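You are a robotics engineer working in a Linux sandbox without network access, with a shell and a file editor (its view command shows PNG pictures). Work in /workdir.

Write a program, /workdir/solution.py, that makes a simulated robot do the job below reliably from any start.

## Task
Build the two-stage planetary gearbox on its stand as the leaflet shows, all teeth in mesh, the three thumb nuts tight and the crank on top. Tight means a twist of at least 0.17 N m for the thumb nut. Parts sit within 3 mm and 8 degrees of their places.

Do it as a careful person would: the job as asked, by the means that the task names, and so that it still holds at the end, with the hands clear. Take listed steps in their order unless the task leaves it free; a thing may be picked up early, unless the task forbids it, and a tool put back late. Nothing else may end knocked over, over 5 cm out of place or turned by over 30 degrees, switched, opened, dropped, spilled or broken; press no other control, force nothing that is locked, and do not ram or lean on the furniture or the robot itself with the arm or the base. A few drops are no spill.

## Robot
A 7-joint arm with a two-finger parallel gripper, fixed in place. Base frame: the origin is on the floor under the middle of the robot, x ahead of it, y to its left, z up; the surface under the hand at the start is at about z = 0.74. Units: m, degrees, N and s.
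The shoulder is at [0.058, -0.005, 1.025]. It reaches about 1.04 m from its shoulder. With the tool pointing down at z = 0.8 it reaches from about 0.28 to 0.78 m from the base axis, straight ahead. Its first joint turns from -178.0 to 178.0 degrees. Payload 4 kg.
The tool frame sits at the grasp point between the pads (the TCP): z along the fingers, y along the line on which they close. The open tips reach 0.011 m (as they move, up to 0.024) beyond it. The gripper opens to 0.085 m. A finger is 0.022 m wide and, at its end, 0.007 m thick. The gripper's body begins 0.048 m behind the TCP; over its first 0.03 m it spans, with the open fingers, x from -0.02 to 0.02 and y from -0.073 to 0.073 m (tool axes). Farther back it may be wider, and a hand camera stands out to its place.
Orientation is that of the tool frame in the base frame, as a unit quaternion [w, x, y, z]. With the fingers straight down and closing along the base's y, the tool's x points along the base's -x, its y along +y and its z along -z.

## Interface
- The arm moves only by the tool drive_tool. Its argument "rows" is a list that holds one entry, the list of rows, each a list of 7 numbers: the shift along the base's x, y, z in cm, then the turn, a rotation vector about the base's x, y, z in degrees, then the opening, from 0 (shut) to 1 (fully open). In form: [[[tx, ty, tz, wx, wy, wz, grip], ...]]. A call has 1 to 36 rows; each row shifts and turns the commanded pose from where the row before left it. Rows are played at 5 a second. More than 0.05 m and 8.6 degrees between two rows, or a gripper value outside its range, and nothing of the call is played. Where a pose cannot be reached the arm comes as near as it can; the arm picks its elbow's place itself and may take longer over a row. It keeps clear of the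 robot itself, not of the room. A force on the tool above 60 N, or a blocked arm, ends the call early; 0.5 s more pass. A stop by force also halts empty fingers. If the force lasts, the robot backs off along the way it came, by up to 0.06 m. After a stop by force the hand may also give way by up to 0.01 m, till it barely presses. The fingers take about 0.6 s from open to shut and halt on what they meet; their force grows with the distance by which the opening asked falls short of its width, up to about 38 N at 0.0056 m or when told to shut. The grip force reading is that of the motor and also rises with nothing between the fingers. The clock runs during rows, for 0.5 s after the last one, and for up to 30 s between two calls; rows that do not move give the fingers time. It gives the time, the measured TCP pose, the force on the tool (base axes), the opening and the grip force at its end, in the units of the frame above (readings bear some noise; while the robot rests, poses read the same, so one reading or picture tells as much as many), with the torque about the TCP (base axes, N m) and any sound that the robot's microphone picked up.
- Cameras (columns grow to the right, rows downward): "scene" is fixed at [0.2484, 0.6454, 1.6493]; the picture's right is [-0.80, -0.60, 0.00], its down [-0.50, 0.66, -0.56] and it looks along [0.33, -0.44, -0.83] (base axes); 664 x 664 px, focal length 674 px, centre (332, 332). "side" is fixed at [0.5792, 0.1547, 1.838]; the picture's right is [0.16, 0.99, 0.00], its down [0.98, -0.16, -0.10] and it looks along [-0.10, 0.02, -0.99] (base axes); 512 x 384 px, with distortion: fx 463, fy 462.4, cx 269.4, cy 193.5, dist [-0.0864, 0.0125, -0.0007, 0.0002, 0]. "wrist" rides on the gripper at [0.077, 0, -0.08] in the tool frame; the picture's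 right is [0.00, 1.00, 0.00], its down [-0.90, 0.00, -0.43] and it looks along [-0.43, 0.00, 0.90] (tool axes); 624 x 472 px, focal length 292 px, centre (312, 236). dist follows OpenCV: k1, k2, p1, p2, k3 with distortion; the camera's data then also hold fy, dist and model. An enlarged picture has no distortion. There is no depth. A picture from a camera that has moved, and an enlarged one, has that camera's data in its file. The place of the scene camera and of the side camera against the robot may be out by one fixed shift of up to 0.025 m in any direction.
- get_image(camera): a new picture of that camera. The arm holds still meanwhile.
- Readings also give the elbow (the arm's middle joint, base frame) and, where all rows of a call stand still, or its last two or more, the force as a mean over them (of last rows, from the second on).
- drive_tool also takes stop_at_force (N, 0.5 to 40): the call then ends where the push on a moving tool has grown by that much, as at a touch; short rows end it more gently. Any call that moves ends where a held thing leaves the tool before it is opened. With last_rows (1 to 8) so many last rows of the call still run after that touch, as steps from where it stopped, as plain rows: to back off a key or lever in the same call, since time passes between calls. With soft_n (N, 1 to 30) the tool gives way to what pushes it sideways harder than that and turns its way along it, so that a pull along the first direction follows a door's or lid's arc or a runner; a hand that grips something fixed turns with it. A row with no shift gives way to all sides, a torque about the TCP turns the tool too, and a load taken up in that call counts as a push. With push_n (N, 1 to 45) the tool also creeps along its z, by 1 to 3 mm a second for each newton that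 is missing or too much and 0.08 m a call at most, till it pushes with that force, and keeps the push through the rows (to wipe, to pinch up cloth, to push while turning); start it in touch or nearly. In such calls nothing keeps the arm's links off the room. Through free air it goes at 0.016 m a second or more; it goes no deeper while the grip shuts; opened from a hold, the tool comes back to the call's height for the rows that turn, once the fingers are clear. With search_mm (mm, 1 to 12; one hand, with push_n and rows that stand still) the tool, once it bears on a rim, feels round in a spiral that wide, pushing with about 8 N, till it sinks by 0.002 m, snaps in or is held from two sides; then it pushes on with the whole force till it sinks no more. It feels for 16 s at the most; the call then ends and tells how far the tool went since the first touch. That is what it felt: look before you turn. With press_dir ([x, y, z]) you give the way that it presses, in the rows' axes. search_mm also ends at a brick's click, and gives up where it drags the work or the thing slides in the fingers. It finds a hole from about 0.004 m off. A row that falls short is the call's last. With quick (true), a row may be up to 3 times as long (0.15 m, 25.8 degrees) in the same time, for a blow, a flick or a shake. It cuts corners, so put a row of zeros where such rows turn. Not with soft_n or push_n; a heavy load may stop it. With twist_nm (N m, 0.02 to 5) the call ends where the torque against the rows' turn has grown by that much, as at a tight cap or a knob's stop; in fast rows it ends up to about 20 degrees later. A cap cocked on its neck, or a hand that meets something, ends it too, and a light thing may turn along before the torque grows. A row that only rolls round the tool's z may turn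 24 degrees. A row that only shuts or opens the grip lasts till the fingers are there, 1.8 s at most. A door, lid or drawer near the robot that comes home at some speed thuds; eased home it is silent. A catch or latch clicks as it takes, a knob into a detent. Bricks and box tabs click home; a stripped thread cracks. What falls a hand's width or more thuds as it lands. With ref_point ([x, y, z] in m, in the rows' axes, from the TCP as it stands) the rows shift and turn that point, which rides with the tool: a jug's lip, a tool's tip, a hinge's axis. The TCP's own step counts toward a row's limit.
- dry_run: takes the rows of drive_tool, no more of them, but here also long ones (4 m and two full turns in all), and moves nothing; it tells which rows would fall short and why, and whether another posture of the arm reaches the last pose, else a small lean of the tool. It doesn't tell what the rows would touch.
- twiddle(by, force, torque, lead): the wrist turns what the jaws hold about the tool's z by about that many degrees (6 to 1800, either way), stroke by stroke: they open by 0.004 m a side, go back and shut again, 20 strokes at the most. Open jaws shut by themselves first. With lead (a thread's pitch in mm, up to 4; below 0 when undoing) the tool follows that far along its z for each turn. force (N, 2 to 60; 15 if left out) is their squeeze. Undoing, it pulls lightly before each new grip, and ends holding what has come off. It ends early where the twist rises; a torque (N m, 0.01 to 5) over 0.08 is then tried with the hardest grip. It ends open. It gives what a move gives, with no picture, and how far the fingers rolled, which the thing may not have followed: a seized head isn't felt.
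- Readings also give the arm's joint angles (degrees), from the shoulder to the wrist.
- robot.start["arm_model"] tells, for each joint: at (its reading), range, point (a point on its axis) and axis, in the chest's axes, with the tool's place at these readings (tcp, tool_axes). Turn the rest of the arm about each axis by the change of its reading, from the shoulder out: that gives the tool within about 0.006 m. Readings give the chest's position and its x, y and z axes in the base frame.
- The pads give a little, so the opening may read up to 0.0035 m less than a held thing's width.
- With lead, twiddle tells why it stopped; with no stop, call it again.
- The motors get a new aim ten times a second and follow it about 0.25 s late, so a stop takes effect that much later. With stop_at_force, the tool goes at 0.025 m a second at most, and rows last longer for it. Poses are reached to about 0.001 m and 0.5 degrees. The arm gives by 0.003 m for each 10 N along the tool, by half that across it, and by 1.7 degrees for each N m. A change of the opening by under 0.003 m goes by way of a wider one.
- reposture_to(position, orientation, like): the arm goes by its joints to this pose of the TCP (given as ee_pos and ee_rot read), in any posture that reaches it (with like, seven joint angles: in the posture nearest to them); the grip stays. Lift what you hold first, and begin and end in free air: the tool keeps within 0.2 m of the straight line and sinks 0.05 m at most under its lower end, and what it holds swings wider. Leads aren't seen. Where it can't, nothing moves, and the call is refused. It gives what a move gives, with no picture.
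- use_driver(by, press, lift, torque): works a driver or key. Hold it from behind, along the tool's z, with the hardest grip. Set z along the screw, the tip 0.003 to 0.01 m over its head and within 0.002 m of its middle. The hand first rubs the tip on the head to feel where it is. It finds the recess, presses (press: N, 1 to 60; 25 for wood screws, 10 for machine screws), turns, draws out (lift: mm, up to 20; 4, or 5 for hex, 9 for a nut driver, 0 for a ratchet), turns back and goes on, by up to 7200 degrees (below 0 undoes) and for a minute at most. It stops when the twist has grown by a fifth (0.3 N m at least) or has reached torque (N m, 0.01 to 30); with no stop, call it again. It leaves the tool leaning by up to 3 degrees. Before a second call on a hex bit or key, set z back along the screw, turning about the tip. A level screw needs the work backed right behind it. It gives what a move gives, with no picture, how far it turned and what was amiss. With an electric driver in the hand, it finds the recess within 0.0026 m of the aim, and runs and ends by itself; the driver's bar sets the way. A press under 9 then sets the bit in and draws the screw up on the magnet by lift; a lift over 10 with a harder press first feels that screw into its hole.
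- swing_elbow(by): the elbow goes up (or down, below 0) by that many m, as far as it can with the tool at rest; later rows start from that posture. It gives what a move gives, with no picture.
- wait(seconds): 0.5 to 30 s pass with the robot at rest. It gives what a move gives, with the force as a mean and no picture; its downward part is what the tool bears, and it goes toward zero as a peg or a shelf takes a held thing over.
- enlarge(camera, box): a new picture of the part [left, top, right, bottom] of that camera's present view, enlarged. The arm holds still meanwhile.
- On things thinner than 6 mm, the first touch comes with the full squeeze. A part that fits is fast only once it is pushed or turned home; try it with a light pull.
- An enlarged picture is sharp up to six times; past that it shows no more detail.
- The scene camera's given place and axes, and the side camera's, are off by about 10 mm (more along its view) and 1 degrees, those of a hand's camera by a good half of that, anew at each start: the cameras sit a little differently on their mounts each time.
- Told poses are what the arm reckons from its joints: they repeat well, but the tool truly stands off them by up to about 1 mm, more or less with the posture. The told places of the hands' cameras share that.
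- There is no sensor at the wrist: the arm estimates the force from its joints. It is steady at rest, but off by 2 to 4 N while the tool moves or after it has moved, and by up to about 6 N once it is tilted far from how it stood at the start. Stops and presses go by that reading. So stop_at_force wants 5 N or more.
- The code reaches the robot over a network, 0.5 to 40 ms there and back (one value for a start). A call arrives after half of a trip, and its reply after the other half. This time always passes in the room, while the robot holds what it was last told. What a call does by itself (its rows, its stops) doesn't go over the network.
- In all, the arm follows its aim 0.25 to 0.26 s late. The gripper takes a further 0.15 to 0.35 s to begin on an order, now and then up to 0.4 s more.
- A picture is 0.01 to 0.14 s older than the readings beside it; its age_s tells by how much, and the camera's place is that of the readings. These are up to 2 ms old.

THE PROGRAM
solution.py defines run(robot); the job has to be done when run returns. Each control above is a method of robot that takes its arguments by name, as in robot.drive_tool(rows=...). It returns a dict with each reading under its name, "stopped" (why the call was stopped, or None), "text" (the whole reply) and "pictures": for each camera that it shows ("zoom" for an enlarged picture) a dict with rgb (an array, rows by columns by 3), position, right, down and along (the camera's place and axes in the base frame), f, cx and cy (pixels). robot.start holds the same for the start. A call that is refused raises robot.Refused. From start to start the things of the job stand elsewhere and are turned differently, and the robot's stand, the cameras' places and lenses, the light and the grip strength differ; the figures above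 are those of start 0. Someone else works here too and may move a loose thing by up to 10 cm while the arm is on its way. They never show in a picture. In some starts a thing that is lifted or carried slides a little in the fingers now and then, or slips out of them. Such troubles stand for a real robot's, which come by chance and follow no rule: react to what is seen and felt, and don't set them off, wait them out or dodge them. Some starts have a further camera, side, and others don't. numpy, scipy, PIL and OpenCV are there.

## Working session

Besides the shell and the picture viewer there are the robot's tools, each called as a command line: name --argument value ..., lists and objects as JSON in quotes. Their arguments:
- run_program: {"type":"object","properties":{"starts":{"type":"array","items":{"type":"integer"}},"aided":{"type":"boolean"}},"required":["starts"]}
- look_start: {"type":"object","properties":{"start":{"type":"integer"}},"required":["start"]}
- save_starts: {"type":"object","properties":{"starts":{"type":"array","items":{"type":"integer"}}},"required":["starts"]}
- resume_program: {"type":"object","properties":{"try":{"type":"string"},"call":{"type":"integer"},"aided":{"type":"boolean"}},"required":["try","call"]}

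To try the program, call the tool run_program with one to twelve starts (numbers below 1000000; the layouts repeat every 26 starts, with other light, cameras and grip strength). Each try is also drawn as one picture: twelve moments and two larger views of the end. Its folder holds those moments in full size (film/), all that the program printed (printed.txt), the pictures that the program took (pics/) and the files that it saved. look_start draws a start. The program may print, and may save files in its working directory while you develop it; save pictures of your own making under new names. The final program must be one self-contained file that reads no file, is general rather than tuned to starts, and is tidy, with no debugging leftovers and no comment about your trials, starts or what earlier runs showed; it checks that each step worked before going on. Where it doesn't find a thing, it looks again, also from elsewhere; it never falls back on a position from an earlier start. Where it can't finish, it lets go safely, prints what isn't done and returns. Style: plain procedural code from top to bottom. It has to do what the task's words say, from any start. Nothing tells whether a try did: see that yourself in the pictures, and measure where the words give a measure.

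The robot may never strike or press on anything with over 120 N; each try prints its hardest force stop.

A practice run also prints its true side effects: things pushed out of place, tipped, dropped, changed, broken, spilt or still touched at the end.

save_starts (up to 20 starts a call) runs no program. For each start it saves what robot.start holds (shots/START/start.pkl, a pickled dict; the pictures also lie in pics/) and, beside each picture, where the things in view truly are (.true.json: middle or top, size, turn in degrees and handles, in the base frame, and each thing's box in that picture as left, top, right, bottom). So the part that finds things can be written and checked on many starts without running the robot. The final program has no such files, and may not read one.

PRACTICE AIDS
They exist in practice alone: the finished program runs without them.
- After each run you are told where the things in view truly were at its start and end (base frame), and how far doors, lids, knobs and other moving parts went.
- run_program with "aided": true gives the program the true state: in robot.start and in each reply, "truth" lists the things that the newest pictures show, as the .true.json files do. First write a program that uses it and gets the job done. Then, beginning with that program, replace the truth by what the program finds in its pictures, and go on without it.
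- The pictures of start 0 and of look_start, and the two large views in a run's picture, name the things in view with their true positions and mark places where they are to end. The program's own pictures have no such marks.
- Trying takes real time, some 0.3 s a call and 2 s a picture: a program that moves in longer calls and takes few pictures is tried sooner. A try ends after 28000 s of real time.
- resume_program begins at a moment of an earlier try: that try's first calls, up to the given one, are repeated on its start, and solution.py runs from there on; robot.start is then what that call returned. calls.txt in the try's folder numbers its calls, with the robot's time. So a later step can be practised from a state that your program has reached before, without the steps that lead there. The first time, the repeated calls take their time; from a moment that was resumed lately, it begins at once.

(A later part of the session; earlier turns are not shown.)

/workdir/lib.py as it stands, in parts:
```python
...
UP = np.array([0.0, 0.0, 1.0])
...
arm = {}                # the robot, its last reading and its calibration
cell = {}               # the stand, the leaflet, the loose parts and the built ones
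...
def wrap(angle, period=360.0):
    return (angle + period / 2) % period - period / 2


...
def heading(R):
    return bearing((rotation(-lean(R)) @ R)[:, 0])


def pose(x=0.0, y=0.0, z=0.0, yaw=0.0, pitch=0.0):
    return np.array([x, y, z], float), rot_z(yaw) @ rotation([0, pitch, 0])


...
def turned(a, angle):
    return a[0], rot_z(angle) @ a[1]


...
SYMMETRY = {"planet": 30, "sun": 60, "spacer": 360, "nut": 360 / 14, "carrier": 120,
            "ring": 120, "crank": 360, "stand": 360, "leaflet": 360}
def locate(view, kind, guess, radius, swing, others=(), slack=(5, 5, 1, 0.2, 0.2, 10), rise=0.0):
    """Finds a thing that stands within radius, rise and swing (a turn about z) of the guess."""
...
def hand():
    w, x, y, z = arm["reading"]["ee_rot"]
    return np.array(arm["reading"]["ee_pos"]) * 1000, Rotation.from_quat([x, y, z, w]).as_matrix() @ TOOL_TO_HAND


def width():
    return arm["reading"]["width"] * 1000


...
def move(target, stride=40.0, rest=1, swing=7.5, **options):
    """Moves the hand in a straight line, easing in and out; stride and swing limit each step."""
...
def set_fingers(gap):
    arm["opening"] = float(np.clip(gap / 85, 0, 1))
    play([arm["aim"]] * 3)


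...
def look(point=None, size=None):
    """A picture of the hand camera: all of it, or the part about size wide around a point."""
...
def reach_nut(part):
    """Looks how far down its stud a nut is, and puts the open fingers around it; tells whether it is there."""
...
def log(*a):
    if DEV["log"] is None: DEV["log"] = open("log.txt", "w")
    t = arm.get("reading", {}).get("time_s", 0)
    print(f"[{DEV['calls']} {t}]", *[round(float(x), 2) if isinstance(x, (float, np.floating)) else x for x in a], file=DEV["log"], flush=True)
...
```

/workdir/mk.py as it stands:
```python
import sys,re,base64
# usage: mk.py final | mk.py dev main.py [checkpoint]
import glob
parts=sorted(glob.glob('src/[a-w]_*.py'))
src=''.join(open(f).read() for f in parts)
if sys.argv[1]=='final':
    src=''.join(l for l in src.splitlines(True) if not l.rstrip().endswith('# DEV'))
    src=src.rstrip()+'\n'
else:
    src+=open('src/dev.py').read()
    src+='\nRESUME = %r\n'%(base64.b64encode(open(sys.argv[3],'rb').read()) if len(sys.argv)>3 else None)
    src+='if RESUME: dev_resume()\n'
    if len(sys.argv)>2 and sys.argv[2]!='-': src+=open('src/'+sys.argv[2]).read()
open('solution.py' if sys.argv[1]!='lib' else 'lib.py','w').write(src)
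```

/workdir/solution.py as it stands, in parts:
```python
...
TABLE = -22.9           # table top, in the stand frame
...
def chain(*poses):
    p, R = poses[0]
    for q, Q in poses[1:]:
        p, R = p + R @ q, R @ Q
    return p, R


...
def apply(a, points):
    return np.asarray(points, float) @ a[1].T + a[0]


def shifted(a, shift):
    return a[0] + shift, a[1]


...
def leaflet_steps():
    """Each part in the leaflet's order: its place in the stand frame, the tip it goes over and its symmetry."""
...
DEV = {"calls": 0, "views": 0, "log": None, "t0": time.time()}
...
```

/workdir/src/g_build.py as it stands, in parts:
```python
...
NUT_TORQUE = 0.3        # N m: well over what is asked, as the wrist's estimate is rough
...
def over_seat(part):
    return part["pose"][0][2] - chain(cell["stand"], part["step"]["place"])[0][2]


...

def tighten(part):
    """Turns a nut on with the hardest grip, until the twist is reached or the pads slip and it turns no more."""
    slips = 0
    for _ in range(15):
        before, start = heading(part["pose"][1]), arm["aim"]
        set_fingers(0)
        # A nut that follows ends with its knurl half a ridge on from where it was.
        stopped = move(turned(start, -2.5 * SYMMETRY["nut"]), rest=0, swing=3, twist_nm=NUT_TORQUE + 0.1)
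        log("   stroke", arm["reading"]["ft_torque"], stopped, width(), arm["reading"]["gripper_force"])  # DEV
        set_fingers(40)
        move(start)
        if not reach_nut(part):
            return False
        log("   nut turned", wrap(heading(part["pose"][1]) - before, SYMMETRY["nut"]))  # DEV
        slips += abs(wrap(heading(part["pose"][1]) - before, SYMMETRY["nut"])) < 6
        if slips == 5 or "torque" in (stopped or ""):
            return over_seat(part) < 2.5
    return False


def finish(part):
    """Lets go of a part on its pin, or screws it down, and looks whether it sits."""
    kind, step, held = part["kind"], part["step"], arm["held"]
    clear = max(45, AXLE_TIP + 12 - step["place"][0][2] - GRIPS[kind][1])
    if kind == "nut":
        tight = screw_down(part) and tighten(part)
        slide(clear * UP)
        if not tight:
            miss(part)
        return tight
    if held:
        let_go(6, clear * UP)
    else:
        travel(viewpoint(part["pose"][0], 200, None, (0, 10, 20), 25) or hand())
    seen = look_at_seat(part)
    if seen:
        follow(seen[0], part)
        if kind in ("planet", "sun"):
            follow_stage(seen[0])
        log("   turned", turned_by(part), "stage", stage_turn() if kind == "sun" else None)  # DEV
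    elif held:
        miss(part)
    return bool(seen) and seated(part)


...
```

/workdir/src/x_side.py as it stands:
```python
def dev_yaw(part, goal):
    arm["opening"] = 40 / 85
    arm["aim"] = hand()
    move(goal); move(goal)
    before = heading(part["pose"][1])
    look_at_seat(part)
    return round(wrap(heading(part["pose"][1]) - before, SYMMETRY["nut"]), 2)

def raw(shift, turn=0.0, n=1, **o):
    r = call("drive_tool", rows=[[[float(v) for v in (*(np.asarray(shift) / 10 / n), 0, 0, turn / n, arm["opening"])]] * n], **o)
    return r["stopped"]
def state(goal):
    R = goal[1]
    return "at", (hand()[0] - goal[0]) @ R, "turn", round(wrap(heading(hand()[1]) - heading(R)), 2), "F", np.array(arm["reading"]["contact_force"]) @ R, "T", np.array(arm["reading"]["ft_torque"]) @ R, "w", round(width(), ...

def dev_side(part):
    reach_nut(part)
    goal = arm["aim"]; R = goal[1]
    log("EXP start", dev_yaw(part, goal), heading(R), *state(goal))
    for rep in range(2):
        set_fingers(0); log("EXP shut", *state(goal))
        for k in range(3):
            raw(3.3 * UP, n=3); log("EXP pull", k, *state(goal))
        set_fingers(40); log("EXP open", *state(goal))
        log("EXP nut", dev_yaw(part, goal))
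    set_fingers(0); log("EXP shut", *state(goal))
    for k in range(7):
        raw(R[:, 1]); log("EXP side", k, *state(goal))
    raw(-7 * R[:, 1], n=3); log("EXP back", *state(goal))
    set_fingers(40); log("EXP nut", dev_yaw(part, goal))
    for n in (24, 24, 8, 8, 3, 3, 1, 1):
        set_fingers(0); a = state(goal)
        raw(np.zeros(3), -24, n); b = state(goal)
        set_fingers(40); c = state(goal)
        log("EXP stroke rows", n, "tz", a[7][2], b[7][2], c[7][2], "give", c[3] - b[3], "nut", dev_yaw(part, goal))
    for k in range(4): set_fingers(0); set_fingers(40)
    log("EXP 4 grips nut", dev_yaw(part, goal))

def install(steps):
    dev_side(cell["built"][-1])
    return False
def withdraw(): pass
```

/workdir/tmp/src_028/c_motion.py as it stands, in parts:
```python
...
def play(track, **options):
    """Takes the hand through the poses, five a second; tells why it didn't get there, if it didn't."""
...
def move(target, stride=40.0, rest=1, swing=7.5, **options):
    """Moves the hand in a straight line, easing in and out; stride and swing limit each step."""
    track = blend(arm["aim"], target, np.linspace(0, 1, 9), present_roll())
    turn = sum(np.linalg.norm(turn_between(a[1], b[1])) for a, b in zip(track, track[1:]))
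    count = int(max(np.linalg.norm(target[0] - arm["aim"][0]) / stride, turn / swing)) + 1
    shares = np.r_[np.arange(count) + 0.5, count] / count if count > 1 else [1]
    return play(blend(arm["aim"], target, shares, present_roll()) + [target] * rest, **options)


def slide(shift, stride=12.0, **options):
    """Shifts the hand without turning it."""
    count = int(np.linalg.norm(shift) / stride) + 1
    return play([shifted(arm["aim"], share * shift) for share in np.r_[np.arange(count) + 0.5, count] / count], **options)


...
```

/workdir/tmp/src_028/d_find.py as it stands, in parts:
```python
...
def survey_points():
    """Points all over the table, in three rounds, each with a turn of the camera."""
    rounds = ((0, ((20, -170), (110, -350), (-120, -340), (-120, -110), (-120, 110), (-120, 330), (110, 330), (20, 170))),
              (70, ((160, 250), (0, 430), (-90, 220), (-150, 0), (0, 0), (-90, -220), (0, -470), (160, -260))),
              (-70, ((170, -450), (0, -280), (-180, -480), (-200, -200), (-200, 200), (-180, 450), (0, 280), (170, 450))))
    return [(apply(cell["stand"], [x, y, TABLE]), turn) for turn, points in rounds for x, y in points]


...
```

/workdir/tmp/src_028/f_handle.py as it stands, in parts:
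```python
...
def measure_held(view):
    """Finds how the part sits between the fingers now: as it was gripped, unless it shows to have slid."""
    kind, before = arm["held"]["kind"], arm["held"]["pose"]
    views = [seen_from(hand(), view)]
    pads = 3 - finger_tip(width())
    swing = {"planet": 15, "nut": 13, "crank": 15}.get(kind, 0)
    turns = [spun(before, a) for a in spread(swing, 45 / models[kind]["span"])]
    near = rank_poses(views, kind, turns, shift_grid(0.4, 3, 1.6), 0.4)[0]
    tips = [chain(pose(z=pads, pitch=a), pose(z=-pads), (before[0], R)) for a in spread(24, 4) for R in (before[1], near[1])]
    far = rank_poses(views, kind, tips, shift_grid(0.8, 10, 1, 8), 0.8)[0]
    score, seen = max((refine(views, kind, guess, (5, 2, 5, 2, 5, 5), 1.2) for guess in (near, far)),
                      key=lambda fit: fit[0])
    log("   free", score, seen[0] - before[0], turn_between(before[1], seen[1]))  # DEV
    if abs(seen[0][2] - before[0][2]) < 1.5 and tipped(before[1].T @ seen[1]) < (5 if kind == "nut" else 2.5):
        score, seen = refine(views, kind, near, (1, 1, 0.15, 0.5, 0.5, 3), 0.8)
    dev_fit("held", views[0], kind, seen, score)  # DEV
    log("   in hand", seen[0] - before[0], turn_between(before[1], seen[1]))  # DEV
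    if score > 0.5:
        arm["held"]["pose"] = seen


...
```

```bash
cd /workdir; grep "EXP\|!\|Error" runs/032_start390/log.txt | cut -c1-300
```

```text
[399 888.2] EXP start 0.1 -41.37 at [0.27 0.51 0.55] turn 0.0 F [ 0.68 -0.47 -0.2 ] T [-0.01  0.1   0.13] w 40.0 0.0
[401 891.3] EXP width -5.8 25.0
[404 895.5] EXP width -2.6 24.3
[407 899.7] EXP width 0.2 24.3
[410 903.7] EXP width 3.1 24.3
[413 907.9] EXP width 6.0 24.3
[416 911.9] EXP width 9.3 25.0
[419 915.7] EXP width 12.1 25.0
[422 920.3] EXP width -10.3 25.0
[425 924.5] EXP width -7.7 25.0
[428 928.7] EXP width -4.4 25.0
[432 932.9] EXP nut 0.04
[438 939.5] EXP gauge 40 free [ 0.76  0.26 -1.4 ] pressed [37.55 -1.23  5.5 ] [-14.41  -5.61  -3.38] w 49.9 nut (0.18, 0.92)
[440 940.7] EXP     [39.44 -4.52  5.3 ] [-14.76  -5.56  -3.48] w 50.9 nut (-0.04, 0.94)
[442 942.0] EXP     [41.95 -7.27  5.6 ] [-14.99  -5.36  -3.18] w 51.5 nut (-0.08, 0.92)
[444 943.2] EXP     [ 38.04 -11.82   2.  ] [-16.51  -4.81  -3.88] w 54.7 nut (-0.13, 0.92)
[446 944.5] EXP     [ 39.36 -12.6    1.6 ] [-15.19  -4.38  -3.48] w 52.5 nut (-0.21, 0.91)
[448 945.8] EXP     [ 39.63 -13.5    3.4 ] [-14.67  -2.44  -3.48] w 50.9 nut (-0.24, 0.92)
[450 947.0] EXP     [ 38.72 -12.56   2.7 ] [-14.25   0.14  -3.48] w 49.9 nut (-0.27, 0.88)
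[452 948.3] EXP     [ 39.81 -11.93   1.4 ] [-14.33   5.02  -3.88] w 49.9 nut (-0.31, 0.89)
[453 949.7] EXP   off [34.61 -4.24  4.4 ] [-13.57   7.69  -3.38]
[454 950.9] EXP   off [ 8.36 -4.74 -0.5 ] [-9.34  7.94 -1.58]
[455 952.0] EXP   off [ 2.28 -2.56 -2.4 ] [-8.21  8.01 -1.08]
[456 953.1] EXP   off [ 1.8  -0.53 -1.7 ] [-8.16  7.3  -0.68]
[459 955.0] EXP nut -0.06 over 0.82
[465 961.6] EXP gauge 40 free [-0.8   0.45 -0.1 ] pressed [37.42 -1.9   6.2 ] [-13.94  -5.44  -3.32] w 50.6 nut (0.14, 0.95)
[467 962.9] EXP     [40.16 -4.23  3.7 ] [-16.06  -5.41  -4.22] w 54.4 nut (-0.11, 0.92)
[469 964.2] EXP     [40.54 -4.7   4.3 ] [-17.12  -5.39  -4.32] w 57.0 nut (-0.01, 0.9)
[471 965.4] EXP     [ 40.01 -10.68   3.  ] [-17.35  -5.05  -4.32] w 57.3 nut (-0.12, 0.91)
[473 966.7] EXP     [ 39.6  -12.33   0.7 ] [-16.36  -3.79  -3.72] w 54.7 nut (-0.17, 0.91)
[475 967.9] EXP     [ 41.11 -11.4    2.4 ] [-14.96  -2.23  -3.52] w 51.8 nut (-0.23, 0.93)
[477 969.2] EXP     [ 39.14 -12.85   0.5 ] [-14.47   1.9   -3.82] w 51.2 nut (-0.29, 0.91)
[479 970.5] EXP     [ 39.86 -11.75   1.7 ] [-15.22   5.4   -4.22] w 52.5 nut (-0.22, 0.9)
[480 971.9] EXP   off [34.86 -4.44  3.7 ] [-13.43   7.69  -3.22]
[481 973.0] EXP   off [ 8.08 -2.83  0.5 ] [-9.08  8.35 -1.52]
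[482 974.1] EXP   off [ 3.29 -1.88 -1.1 ] [-8.29  8.18 -1.02]
[483 975.3] EXP   off [ 1.36  1.06 -1.8 ] [-8.01  8.19 -0.82]
[486 977.1] EXP nut -0.39 over 0.81
[492 983.6] EXP gauge 40 free [-0.03 -0.64  0.2 ] pressed [37.17 -2.1   5.7 ] [-13.63  -6.01  -3.54] w 49.9 nut (0.1, 0.94)
[494 984.8] EXP     [39.67 -3.65  2.9 ] [-15.84  -5.79  -4.34] w 54.4 nut (0.0, 0.93)
[496 986.1] EXP     [40.06 -6.53  2.  ] [-16.92  -5.5   -4.44] w 56.3 nut (-0.02, 0.91)
[498 987.3] EXP     [ 39.   -11.34   2.6 ] [-16.79  -5.21  -4.44] w 56.3 nut (-0.13, 0.91)
[500 988.6] EXP     [ 38.64 -11.29   3.9 ] [-15.18  -4.9   -3.64] w 52.5 nut (-0.24, 0.92)
[502 989.8] EXP     [ 36.92 -14.44   2.1 ] [-13.88  -4.18  -3.24] w 49.6 nut (-0.22, 0.9)
[503 989.8]    ! drive_tool {'push_n': 40, 'press_dir': [0.6636839728174194, 0.748013037058627, 0.0002839288928481083]} stops so far: 1 | stopped in row 3: the arm was blocked (hand on something outside); the commanded pose is now the measured one [0.5411, 0.1166, 0.8367] [-6.8, -3.7, 2.5] 0.04
[504 991.5] EXP     [7.28 2.63 2.5 ] [-10.29  -2.7   -3.14] w 42.2 nut (-0.33, 0.91)
[505 991.5]    ! drive_tool {'push_n': 40, 'press_dir': [0.6636839728174194, 0.748013037058627, 0.0002839288928481083]} stops so far: 1 [0.5436, 0.1186, 0.8346] [-18.7, -23.0, 6.2] 0.05
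[506 993.5] EXP     [29.61 -1.28  6.2 ] [-13.44  -3.24  -5.24] w 48.3 nut (0.01, 0.91)
[507 993.5]    ! drive_tool {'push_n': 40, 'press_dir': [0.6636839728174194, 0.748013037058627, 0.0002839288928481083]} stops so far: 1 [0.5442, 0.1194, 0.8338] [-18.3, -31.9, 5.7] 0.05
[508 994.8] EXP     [36.01 -7.48  5.7 ] [-14.44  -3.16  -6.04] w 49.9 nut (-0.02, 0.91)
[509 994.8]    ! drive_tool {'push_n': 40, 'press_dir': [0.6636839728174194, 0.748013037058627, 0.0002839288928481083]} stops so far: 1 [0.5449, 0.1204, 0.8333] [-17.5, -38.0, 3.9] 0.05
[510 996.0] EXP     [ 40.04 -12.13   3.9 ] [-15.65  -3.02  -6.54] w 51.8 nut (-0.11, 0.92)
[511 996.0]    ! drive_tool {} stops so far: 1 [0.5436, 0.1186, 0.8346] [-18.7, -22.0, 7.0] 0.05
[511 997.5] EXP   off [28.87 -0.61  7.  ] [-13.44  -3.24  -5.24]
[512 997.5]    ! drive_tool {} stops so far: 1 [0.5413, 0.1164, 0.8364] [-3.6, -7.1, 2.7] 0.04
[512 999.1] EXP   off [ 7.7  -2.02  2.7 ] [-10.27  -2.98  -3.44]
[513 999.1]    ! drive_tool {} stops so far: 1 [0.5409, 0.1156, 0.8361] [-2.2, -2.3, 1.9] 0.04
[513 1000.2] EXP   off [3.18 0.12 1.9 ] [-9.4  -3.21 -3.74]
[514 1000.2]    ! drive_tool {} stops so far: 1 [0.5406, 0.1153, 0.8363] [-0.2, 0.2, 1.3] 0.04
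[514 1001.4] EXP   off [-0.02  0.28  1.3 ] [-8.98 -3.18 -3.54]
[515 1001.4]    ! drive_tool {} stops so far: 1 [0.5326, 0.1111, 0.8399] [-0.4, 0.7, 0.1] 0.04
[516 1002.3]    ! drive_tool {} stops so far: 1 [0.5325, 0.1111, 0.8399] [0.2, 0.4, -0.6] 0.04
[517 1003.2] EXP nut 0.05 over 0.88
```

```bash
cd /workdir && python3 - <<'E'
s=open('src/x_side.py').read()
head=s[:s.index('def dev_side')]
head+='''
def dev_side(part):
    reach_nut(part)
    goal = arm["aim"]; R = goal[1]
    log("EXP start", dev_yaw(part, goal), heading(R), *state(goal))
    def yaw():
        view = look(part["pose"][0] + 12 * UP, 60); before = heading(part["pose"][1])
        score, seen = locate(view, "nut", part["pose"], 1.5, 12, (), (1, 1, 0.3, 0.3, 0.3, 8))
        part["pose"] = pose(*part["pose"][0], heading(seen[1]))
        return round(wrap(heading(seen[1]) - before, SYMMETRY["nut"]), 2)
    def phase(): return round(wrap(heading(hand()[1]) - heading(part["pose"][1]), SYMMETRY["nut"]), 1)
    def tz(): return arm["reading"]["ft_torque"][2]
    def square(extra=0):
        here = turned(goal, wrap(heading(part["pose"][1]) + extra - heading(goal[1]), SYMMETRY["nut"]))
        arm["aim"] = hand(); move(here); move(here)
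    square(1.5); yaw(); set_fingers(0); log("EXP shut", phase(), width(), tz(), yaw())
    for k in range(16):
        raw(np.zeros(3), -2, 2); y = yaw(); log("EXP step", k, "phase", phase(), "w", width(), "tz", tz(), "nut", y, "G", arm["reading"]["gripper_force"])
    set_fingers(40)
    for n in (7, 7, 7, 7, 3, 3, 3, 1, 1, 1):
        square(1.5); yaw(); set_fingers(0); a = phase(), width(), tz()
        raw(np.zeros(3), -14, n); b = width(), tz()
        set_fingers(40); log("EXP stroke", n, a, b, tz(), "nut", yaw())
    for limit in (0.25, 0.25, 0.25, 0.3, 0.3, 0.3, 0.4, 0.4, 0.4):
        square(1.5); yaw(); set_fingers(0); a = phase(), width(), tz()
        s = raw(np.zeros(3), -14, 7, twist_nm=limit); b = phase(), width(), tz()
        set_fingers(40); log("EXP limit", limit, bool(s), a, b, tz(), "nut", yaw())

def install(steps):
    dev_side(cell["built"][-1])
    return False
def withdraw(): pass
'''
open('src/x_side4.py','w').write(head)
E
python3 mk.py dev x_side4.py runs/028_start390/ck0394.pkl
```

```text
(no output)
```

resume_program --try "runs/028_start390" --call 394

```text
start 390: the program ran to its end; ended at 1047 s after 176 calls; force stops 0; side effects: none; picture: runs/033_start390/film.png
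truly, at the start (base frame, m): planet gear middle [0.752, 0.423, 0.75], turned 27.0 degrees; planet gear middle [0.648, 0.568, 0.75], turned -42.0 degrees; planet gear middle [0.715, 0.522, 0.75], turned -15.0 degrees; planet carrier middle [0.41, 0.347, 0.752], turned -123.0 degrees; sun gear middle [0.584, 0.486, 0.755], turned 174.0 degrees; ring gear middle [0.602, 0.372, 0.745], turned -99.0 degrees; planet gear middle [0.677, -0.183, 0.75], turned 79.0 degrees; planet gear middle [0.521, -0.264, 0.75], turned 128.0 degrees; planet gear middle [0.711, -0.111, 0.75], turned 61.0 degrees; planet carrier middle [0.449, -0.048, 0.752], turned 11.0 degrees; sun gear middle [0.38, -0.152, 0.755], turned 45.0 degrees; ring gear middle [0.588, -0.044, 0.745], turned -87.0 degrees; spacer middle [0.485, 0.291, 0.75], turned 9.0 degrees; spacer middle [0.492, 0.377, 0.75], turned 100.0 degrees; spacer middle [0.594, 0.057, 0.75], turned 35.0 degrees; crank middle [0.447, 0.513, 0.757], turned -155.0 degrees
truly, at the end (base frame, m): planet gear middle [0.58, 0.144, 0.811], turned -16.0 degrees; planet gear middle [0.536, 0.171, 0.811], turned -76.0 degrees; planet gear middle [0.58, 0.196, 0.811], turned 15.0 degrees; planet carrier middle [0.558, 0.171, 0.805], turned -91.0 degrees; sun gear middle [0.565, 0.17, 0.816], turned 90.0 degrees; ring gear middle [0.56, 0.161, 0.806], turned 150.0 degrees; planet gear middle [0.58, 0.144, 0.781], turned 45.0 degrees; planet gear middle [0.535, 0.17, 0.781], turned -135.0 degrees; planet gear middle [0.58, 0.196, 0.781], turned -166.0 degrees; planet carrier middle [0.568, 0.164, 0.775], turned 30.0 degrees; sun gear middle [0.565, 0.17, 0.786], turned 90.0 degrees; ring gear middle [0.576, 0.17, 0.776], turned -90.0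 degrees; spacer middle [0.531, 0.111, 0.791], turned -20.0 degrees; spacer middle [0.531, 0.229, 0.791], turned 86.0 degrees; spacer middle [0.634, 0.17, 0.791], turned -20.0 degrees; crank middle [0.447, 0.513, 0.757], turned -155.0 degrees
Not done: nut, nut, crank
```

```bash
cd /workdir; grep "EXP\|Error" runs/033_start390/log.txt | cut -c1-300
```

```text
[399 888.1] EXP start -0.01 -41.37 at [-0.35 -0.13 -0.31] turn 0.0 F [-0.13  0.15  0.2 ] T [-0.14 -0.02  0.1 ] w 40.0 0.0
[404 892.3] EXP shut 1.4 24.0 -0.05 -0.13
[406 893.4] EXP step 0 phase 0.3 w 24.3 tz 0.12 nut -0.19 G 20.4
[408 894.4] EXP step 1 phase -1.4 w 24.3 tz 0.09 nut -0.2 G 19.6
[410 895.4] EXP step 2 phase -3.4 w 24.3 tz 0.1 nut -0.14 G 19.6
[412 896.5] EXP step 3 phase -5.4 w 25.0 tz 0.28 nut -0.17 G 19.9
[414 897.5] EXP step 4 phase -7.1 w 25.0 tz 0.18 nut -0.13 G 20.1
[416 898.6] EXP step 5 phase -9.0 w 25.0 tz 0.1 nut -0.09 G 19.9
[418 899.6] EXP step 6 phase -11.0 w 25.0 tz 0.04 nut -0.12 G 19.6
[420 900.6] EXP step 7 phase 12.6 w 25.0 tz 0.06 nut 0.01 G 19.6
[422 901.7] EXP step 8 phase 10.4 w 25.0 tz -0.01 nut 0.03 G 19.4
[424 902.7] EXP step 9 phase 8.6 w 25.0 tz 0.06 nut -0.08 G 19.5
[426 903.8] EXP step 10 phase 6.6 w 25.0 tz 0.03 nut 0.05 G 19.9
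[428 904.8] EXP step 11 phase 4.4 w 25.0 tz -0.05 nut -0.08 G 19.5
[430 905.9] EXP step 12 phase 2.7 w 24.3 tz -0.04 nut -0.01 G 20.1
[432 906.9] EXP step 13 phase 0.8 w 24.3 tz 0.08 nut -0.07 G 19.9
[434 908.0] EXP step 14 phase -1.6 w 24.0 tz 0.18 nut 0.04 G 20.1
[436 909.0] EXP step 15 phase -3.0 w 24.0 tz 0.13 nut -0.03 G 20.1
[444 918.5] EXP stroke 7 (1.4, 24.0, -0.01) (25.0, 0.13) 0.13 nut -0.24
[451 926.1] EXP stroke 7 (1.8, 24.0, 0.02) (25.0, 0.18) -0.1 nut -0.27
[458 933.5] EXP stroke 7 (1.7, 24.0, -0.11) (25.0, 0.08) -0.15 nut -0.27
[465 941.2] EXP stroke 7 (1.5, 24.0, -0.01) (25.0, 0.18) 0.04 nut -0.22
[472 947.9] EXP stroke 3 (1.7, 24.0, -0.03) (25.0, 0.25) 0.11 nut -0.09
[479 955.0] EXP stroke 3 (1.5, 24.0, 0.02) (25.0, 0.16) 0.03 nut -0.09
[486 961.9] EXP stroke 3 (1.5, 24.0, 0.07) (25.0, 0.08) -0.12 nut -0.12
[493 968.2] EXP stroke 1 (1.5, 24.0, -0.14) (25.0, 0.21) -0.02 nut -0.08
[500 974.5] EXP stroke 1 (1.3, 24.0, 0.02) (25.0, 0.14) -0.03 nut -0.05
[507 980.8] EXP stroke 1 (1.5, 24.0, 0.05) (25.0, 0.12) 0.02 nut -0.07
[514 988.7] EXP limit 0.25 True (1.4, 24.0, 0.1) (-10.3, 25.0, 0.04) 0.13 nut -0.34
[521 995.5] EXP limit 0.25 True (1.8, 24.0, -0.02) (-0.1, 24.299999999999997, 0.1) 0.11 nut -0.03
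[528 1001.6] EXP limit 0.25 True (1.4, 24.0, -0.05) (-0.0, 24.299999999999997, 0.19) 0.11 nut -0.07
[535 1008.0] EXP limit 0.3 True (1.6, 24.0, 0.11) (-1.8, 24.299999999999997, -0.05) -0.16 nut -0.17
[542 1014.6] EXP limit 0.3 True (1.8, 24.0, 0.08) (-1.9, 24.299999999999997, 0.12) 0.03 nut -0.1
[549 1022.5] EXP limit 0.3 False (1.7, 24.0, 0.1) (-12.1, 25.0, 0.15) -0.01 nut -0.34
[556 1031.1] EXP limit 0.4 False (1.6, 24.0, 0.12) (-12.0, 25.0, 0.14) -0.05 nut -0.31
[563 1039.0] EXP limit 0.4 False (1.3, 24.0, 0.13) (-12.2, 25.0, 0.11) -0.11 nut -0.33
[570 1046.9] EXP limit 0.4 False (1.6, 24.0, 0.06) (-12.0, 25.0, 0.24) -0.03 nut -0.25
```

```bash
cd /workdir && python3 - <<'E'
s=open('src/g_build.py').read()
old=s[s.index('def tighten(part):'):s.index('def finish(part):')]
new='''def tighten(part):
    """Turns a nut on with the hardest grip, until the twist is reached or the pads slip and it turns no more."""
    proof = 0
    for _ in range(15):
        before, start = heading(part["pose"][1]), arm["aim"]
        set_fingers(0)
        # The ridges wedge between the pads; a nut that follows ends half a ridge on from where it was.
        stopped = move(turned(start, -2.5 * SYMMETRY["nut"]), rest=0, swing=3, twist_nm=NUT_TORQUE + 0.1)
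        log("   stroke", arm["reading"]["ft_torque"], stopped, width(), arm["reading"]["gripper_force"])  # DEV
        set_fingers(40)
        move(start)
        if not reach_nut(part):
            return False
        log("   nut turned", wrap(heading(part["pose"][1]) - before, SYMMETRY["nut"]))  # DEV
        # One stroke alone proves nothing, and one that slips proves less than one that reaches the twist.
        slipped = abs(wrap(heading(part["pose"][1]) - before, SYMMETRY["nut"])) < 6
        proof += 3 if "torque" in (stopped or "") else slipped
        if proof >= 5:
            return over_seat(part) < 2.5
    return False


'''
s=s.replace(old,new)
open('src/g_build.py','w').write(s)
E
python3 mk.py final && wc solution.py && grep -n "log(\|dev_\|DEV\|print(" solution.py; python3 - <<'E'
import ast,re,collections
src=open('/workdir/solution.py').read(); t=ast.parse(src)
names=collections.Counter(n.id for n in ast.walk(t) if isinstance(n,ast.Name) and isinstance(n.ctx,ast.Load))
for n in t.body:
    if isinstance(n,ast.FunctionDef):
        if not names[n.name]: print('unused def',n.name)
        loads={m.id for m in ast.walk(n) if isinstance(m,ast.Name) and isinstance(m.ctx,ast.Load)}
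        for m in ast.walk(n):
            if isinstance(m,ast.Name) and isinstance(m.ctx,ast.Store) and m.id not in loads and m.id!='_': print('unused var',n.name,m.id)
        for a in n.args.args:
            if a.arg not in loads: print('unused arg',n.name,a.arg)
    if isinstance(n,ast.Assign):
        for g in n.targets:
            if not names[g.id]: print('unused const',g.id)
    if isinstance(n,(ast.Import,ast.ImportFrom)):
        for a in n.names:
            if not names[a.asname or a.name]: print('unused import',a.name)
import builtins
defined={n.name for n in ast.walk(t) if isinstance(n,ast.FunctionDef)}|{n.id for n in ast.walk(t) if isinstance(n,ast.Name) and isinstance(n.ctx,ast.Store)}|{a.arg for a in ast.walk(t) if isinstance(a,ast.arg)}|{(a.asname or a.name) for n in ast.walk(t) if isinstance(n,(ast.Import,ast.ImportFrom)) for a in n.names}|{n.name for n in ast.walk(t) if isinstance(n,ast.ExceptHandler)}
print('undefined',[n for n in names if n not in defined and not hasattr(builtins,n)])
print('long',[(i+1,len(l)) for i,l in enumerate(src.split('\n')) if len(l)>120])
E
grep -n "#" solution.py | grep -v "# ---" | cut -c1-170
```

```text
 1912 11490 89877 solution.py
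466:        print("The robot refused", control, "-", refusal)
1912:    print("Not done: " + ", ".join(left) if left else "The gearbox is built.")
undefined []
long [(581, 122), (1031, 122), (1033, 122), (1491, 125)]
20:TABLE = -22.9           # table top, in the stand frame
25:PIN_TIP = 23.8          # above the carrier's underside
29:arm = {}                # the robot, its last reading and its calibration
30:cell = {}               # the stand, the leaflet, the loose parts and the built ones
31:models = {}             # edge models of all things
112:# A solid is a stack of (outline, z); an outline that runs clockwise is a hole.
561:        # The hand rests a little off its aim; part of that lasts, and part is chance.
820:            # Glare may wash the disc's colour out, but not the stand's edges.
888:# The radii between which an upright part shows its colour, and the least share that it fills there.
998:            # A sun's hub passes for a nut, and many a dark spot nearly passes for a spacer.
1046:# The angles by which a part may be tipped over when it lies on level ground.
1157:        # What is hidden may or may not have the colour.
1221:    # On its pin or inside the gearbox, a part may be there without showing much of its colour.
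1224:    # After each look, the likely places are examined, and so many of the doubtful ones.
1241:# For an upright part: the width between the pads, and the height of the finger tips over its underside.
1244:# For a tumbled part: x, z and width of the round places at which it may be pinched.
1248:# And radius, z and width of the places where it may be pinched by its flat faces, with their spacing in degrees.
1251:# How far the hand may lean, as a rotation vector in the frame of its heading.
1566:NUT_TRAVEL = 7.0        # from the start of the thread to the ring
1567:NUT_TORQUE = 0.3        # N m: well over what is asked, as the wrist's estimate is rough
1716:                # Turning the part back takes the gears under it to where the leaflet shows them.
1780:        # With a pitch of 1 mm, the last run is longer than the thread that is left.
1799:        # The ridges wedge between the pads; a nut that follows ends half a ridge on from where it was.
1805:        # One stroke alone proves nothing, and one that slips proves less than one that reaches the twist.
1843:        # It may lie deep in the gearbox, where a faint match tells what to take off for a better look.
```

```bash
cd /workdir && python3 - <<'E'
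def sub(f,a,b):
    s=open(f).read(); assert a in s,(f,a); open(f,'w').write(s.replace(a,b))
sub('src/d_find.py','''    rounds = ((0, ((20, -170), (110, -350), (-120, -340), (-120, -110), (-120, 110), (-120, 330), (110, 330), (20, 170))),
              (70, ((160, 250), (0, 430), (-90, 220), (-150, 0), (0, 0), (-90, -220), (0, -470), (160, -260))),
              (-70, ((170, -450), (0, -280), (-180, -480), (-200, -200), (-200, 200), (-180, 450), (0, 280), (170, 450))))
    return [(apply(cell["stand"], [x, y, TABLE]), turn) for turn, points in rounds for x, y in points]
''','''    rounds = {
        0: ((20, -170), (110, -350), (-120, -340), (-120, -110), (-120, 110), (-120, 330), (110, 330), (20, 170)),
        70: ((160, 250), (0, 430), (-90, 220), (-150, 0), (0, 0), (-90, -220), (0, -470), (160, -260)),
        -70: ((170, -450), (0, -280), (-180, -480), (-200, -200), (-200, 200), (-180, 450), (0, 280), (170, 450)),
    }
    return [(apply(cell["stand"], [x, y, TABLE]), turn) for turn, points in rounds.items() for x, y in points]
''')
sub('src/c_motion.py','''    return play([shifted(arm["aim"], share * shift) for share in np.r_[np.arange(count) + 0.5, count] / count], **options)
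''','''    shares = np.r_[np.arange(count) + 0.5, count] / count
    return play([shifted(arm["aim"], share * shift) for share in shares], **options)
''')
sub('src/f_handle.py','''    tips = [chain(pose(z=pads, pitch=a), pose(z=-pads), (before[0], R)) for a in spread(24, 4) for R in (before[1], near[1])]
''','''    tips = [chain(pose(z=pads, pitch=a), pose(z=-pads), (before[0], R))
            for a in spread(24, 4) for R in (before[1], near[1])]
''')
E
python3 mk.py final; grep -n -B3 -A2 "^# -----" solution.py | cut -c1-100 | head -90; grep -n "slide(" solution.py | grep "=" | cut -c1-140; grep -n "\"gripper_force\"\|\"room\"" solution.py
```

```text
31-models = {}             # edge models of all things
32-
33-
34:# ---------------------------------------------------------------- geometry
35-
36-def unit(v):
--
108-    return a[0] + change[:3], rotation(change[3:6]) @ a[1]
109-
110-
111:# ---------------------------------------------------------------- shapes
112-# A solid is a stack of (outline, z); an outline that runs clockwise is a hole.
113-
--
225-            "cloud": cloud, "middle": cloud.mean(axis=0)}
226-
227-
228:# ---------------------------------------------------------------- fitting shapes to pictures
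229-
230-def make_view(picture):
--
457-
458-    return max([where, spun(where, 30)], key=lambda option: sum(shown(view, option) for view in 
459-
460:# ---------------------------------------------------------------- the arm
461-
462-def call(control, **arguments):
--
627-    return view
628-
629-
630:# ---------------------------------------------------------------- keeping clear
631-
632-def hand_spheres(gap):
--
786-    return None
787-
788-
789:# ---------------------------------------------------------------- finding the stand
790-
791-def find_disc(view, level):
--
881-                return
882-
883-
884:# ---------------------------------------------------------------- finding the parts
885-
886-NEEDED = {"carrier": 2, "ring": 2, "planet": 6, "sun": 2, "spacer": 3, "nut": 3, "crank": 1}
--
1044-            look_over(point, turn)
1045-
1046-
1047:# ---------------------------------------------------------------- finding a part that has fall
1048-
1049-# The angles by which a part may be tipped over when it lies on level ground.
--
1239-    return False
1240-
1241-
1242:# ---------------------------------------------------------------- taking parts up
1243-
1244-# For an upright part: the width between the pads, and the height of the finger tips over its u
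--
1565-            let_go(22, APPROACH * unit(UP + goal[1][:, 2]))
1566-
1567-
1568:# ---------------------------------------------------------------- building
1569-
1570-NUT_TRAVEL = 7.0        # from the start of the thread to the ring
--
1880-    return False
1881-
1882-
1883:# ---------------------------------------------------------------- the job
1884-
1885-def prepare():
578:def slide(shift, stride=12.0, **options):
1407:    stopped = slide(height * UP, 6 if on_plate(hand()[0]) else 12) or ""
```

```bash
cd /workdir && sed -i '1s/^$/\n/' src/c_motion.py && python3 mk.py final && sed -n 456,464p solution.py && python3 -c "import solution; print(len(solution.leaflet_steps()))" && cp solution.py tmp/final_034.py && cp -r src tmp/src_034 && md5sum solution.py
```

```text
        return agreement(edge_field(view, 0.8), pixels, normals)[0] if top.sum() > 9 else 0

    return max([where, spun(where, 30)], key=lambda option: sum(shown(view, option) for view in views))


# ---------------------------------------------------------------- the arm

def call(control, **arguments):
    try:
19
501e81672bdd99f016b06abd49288387  solution.py
```

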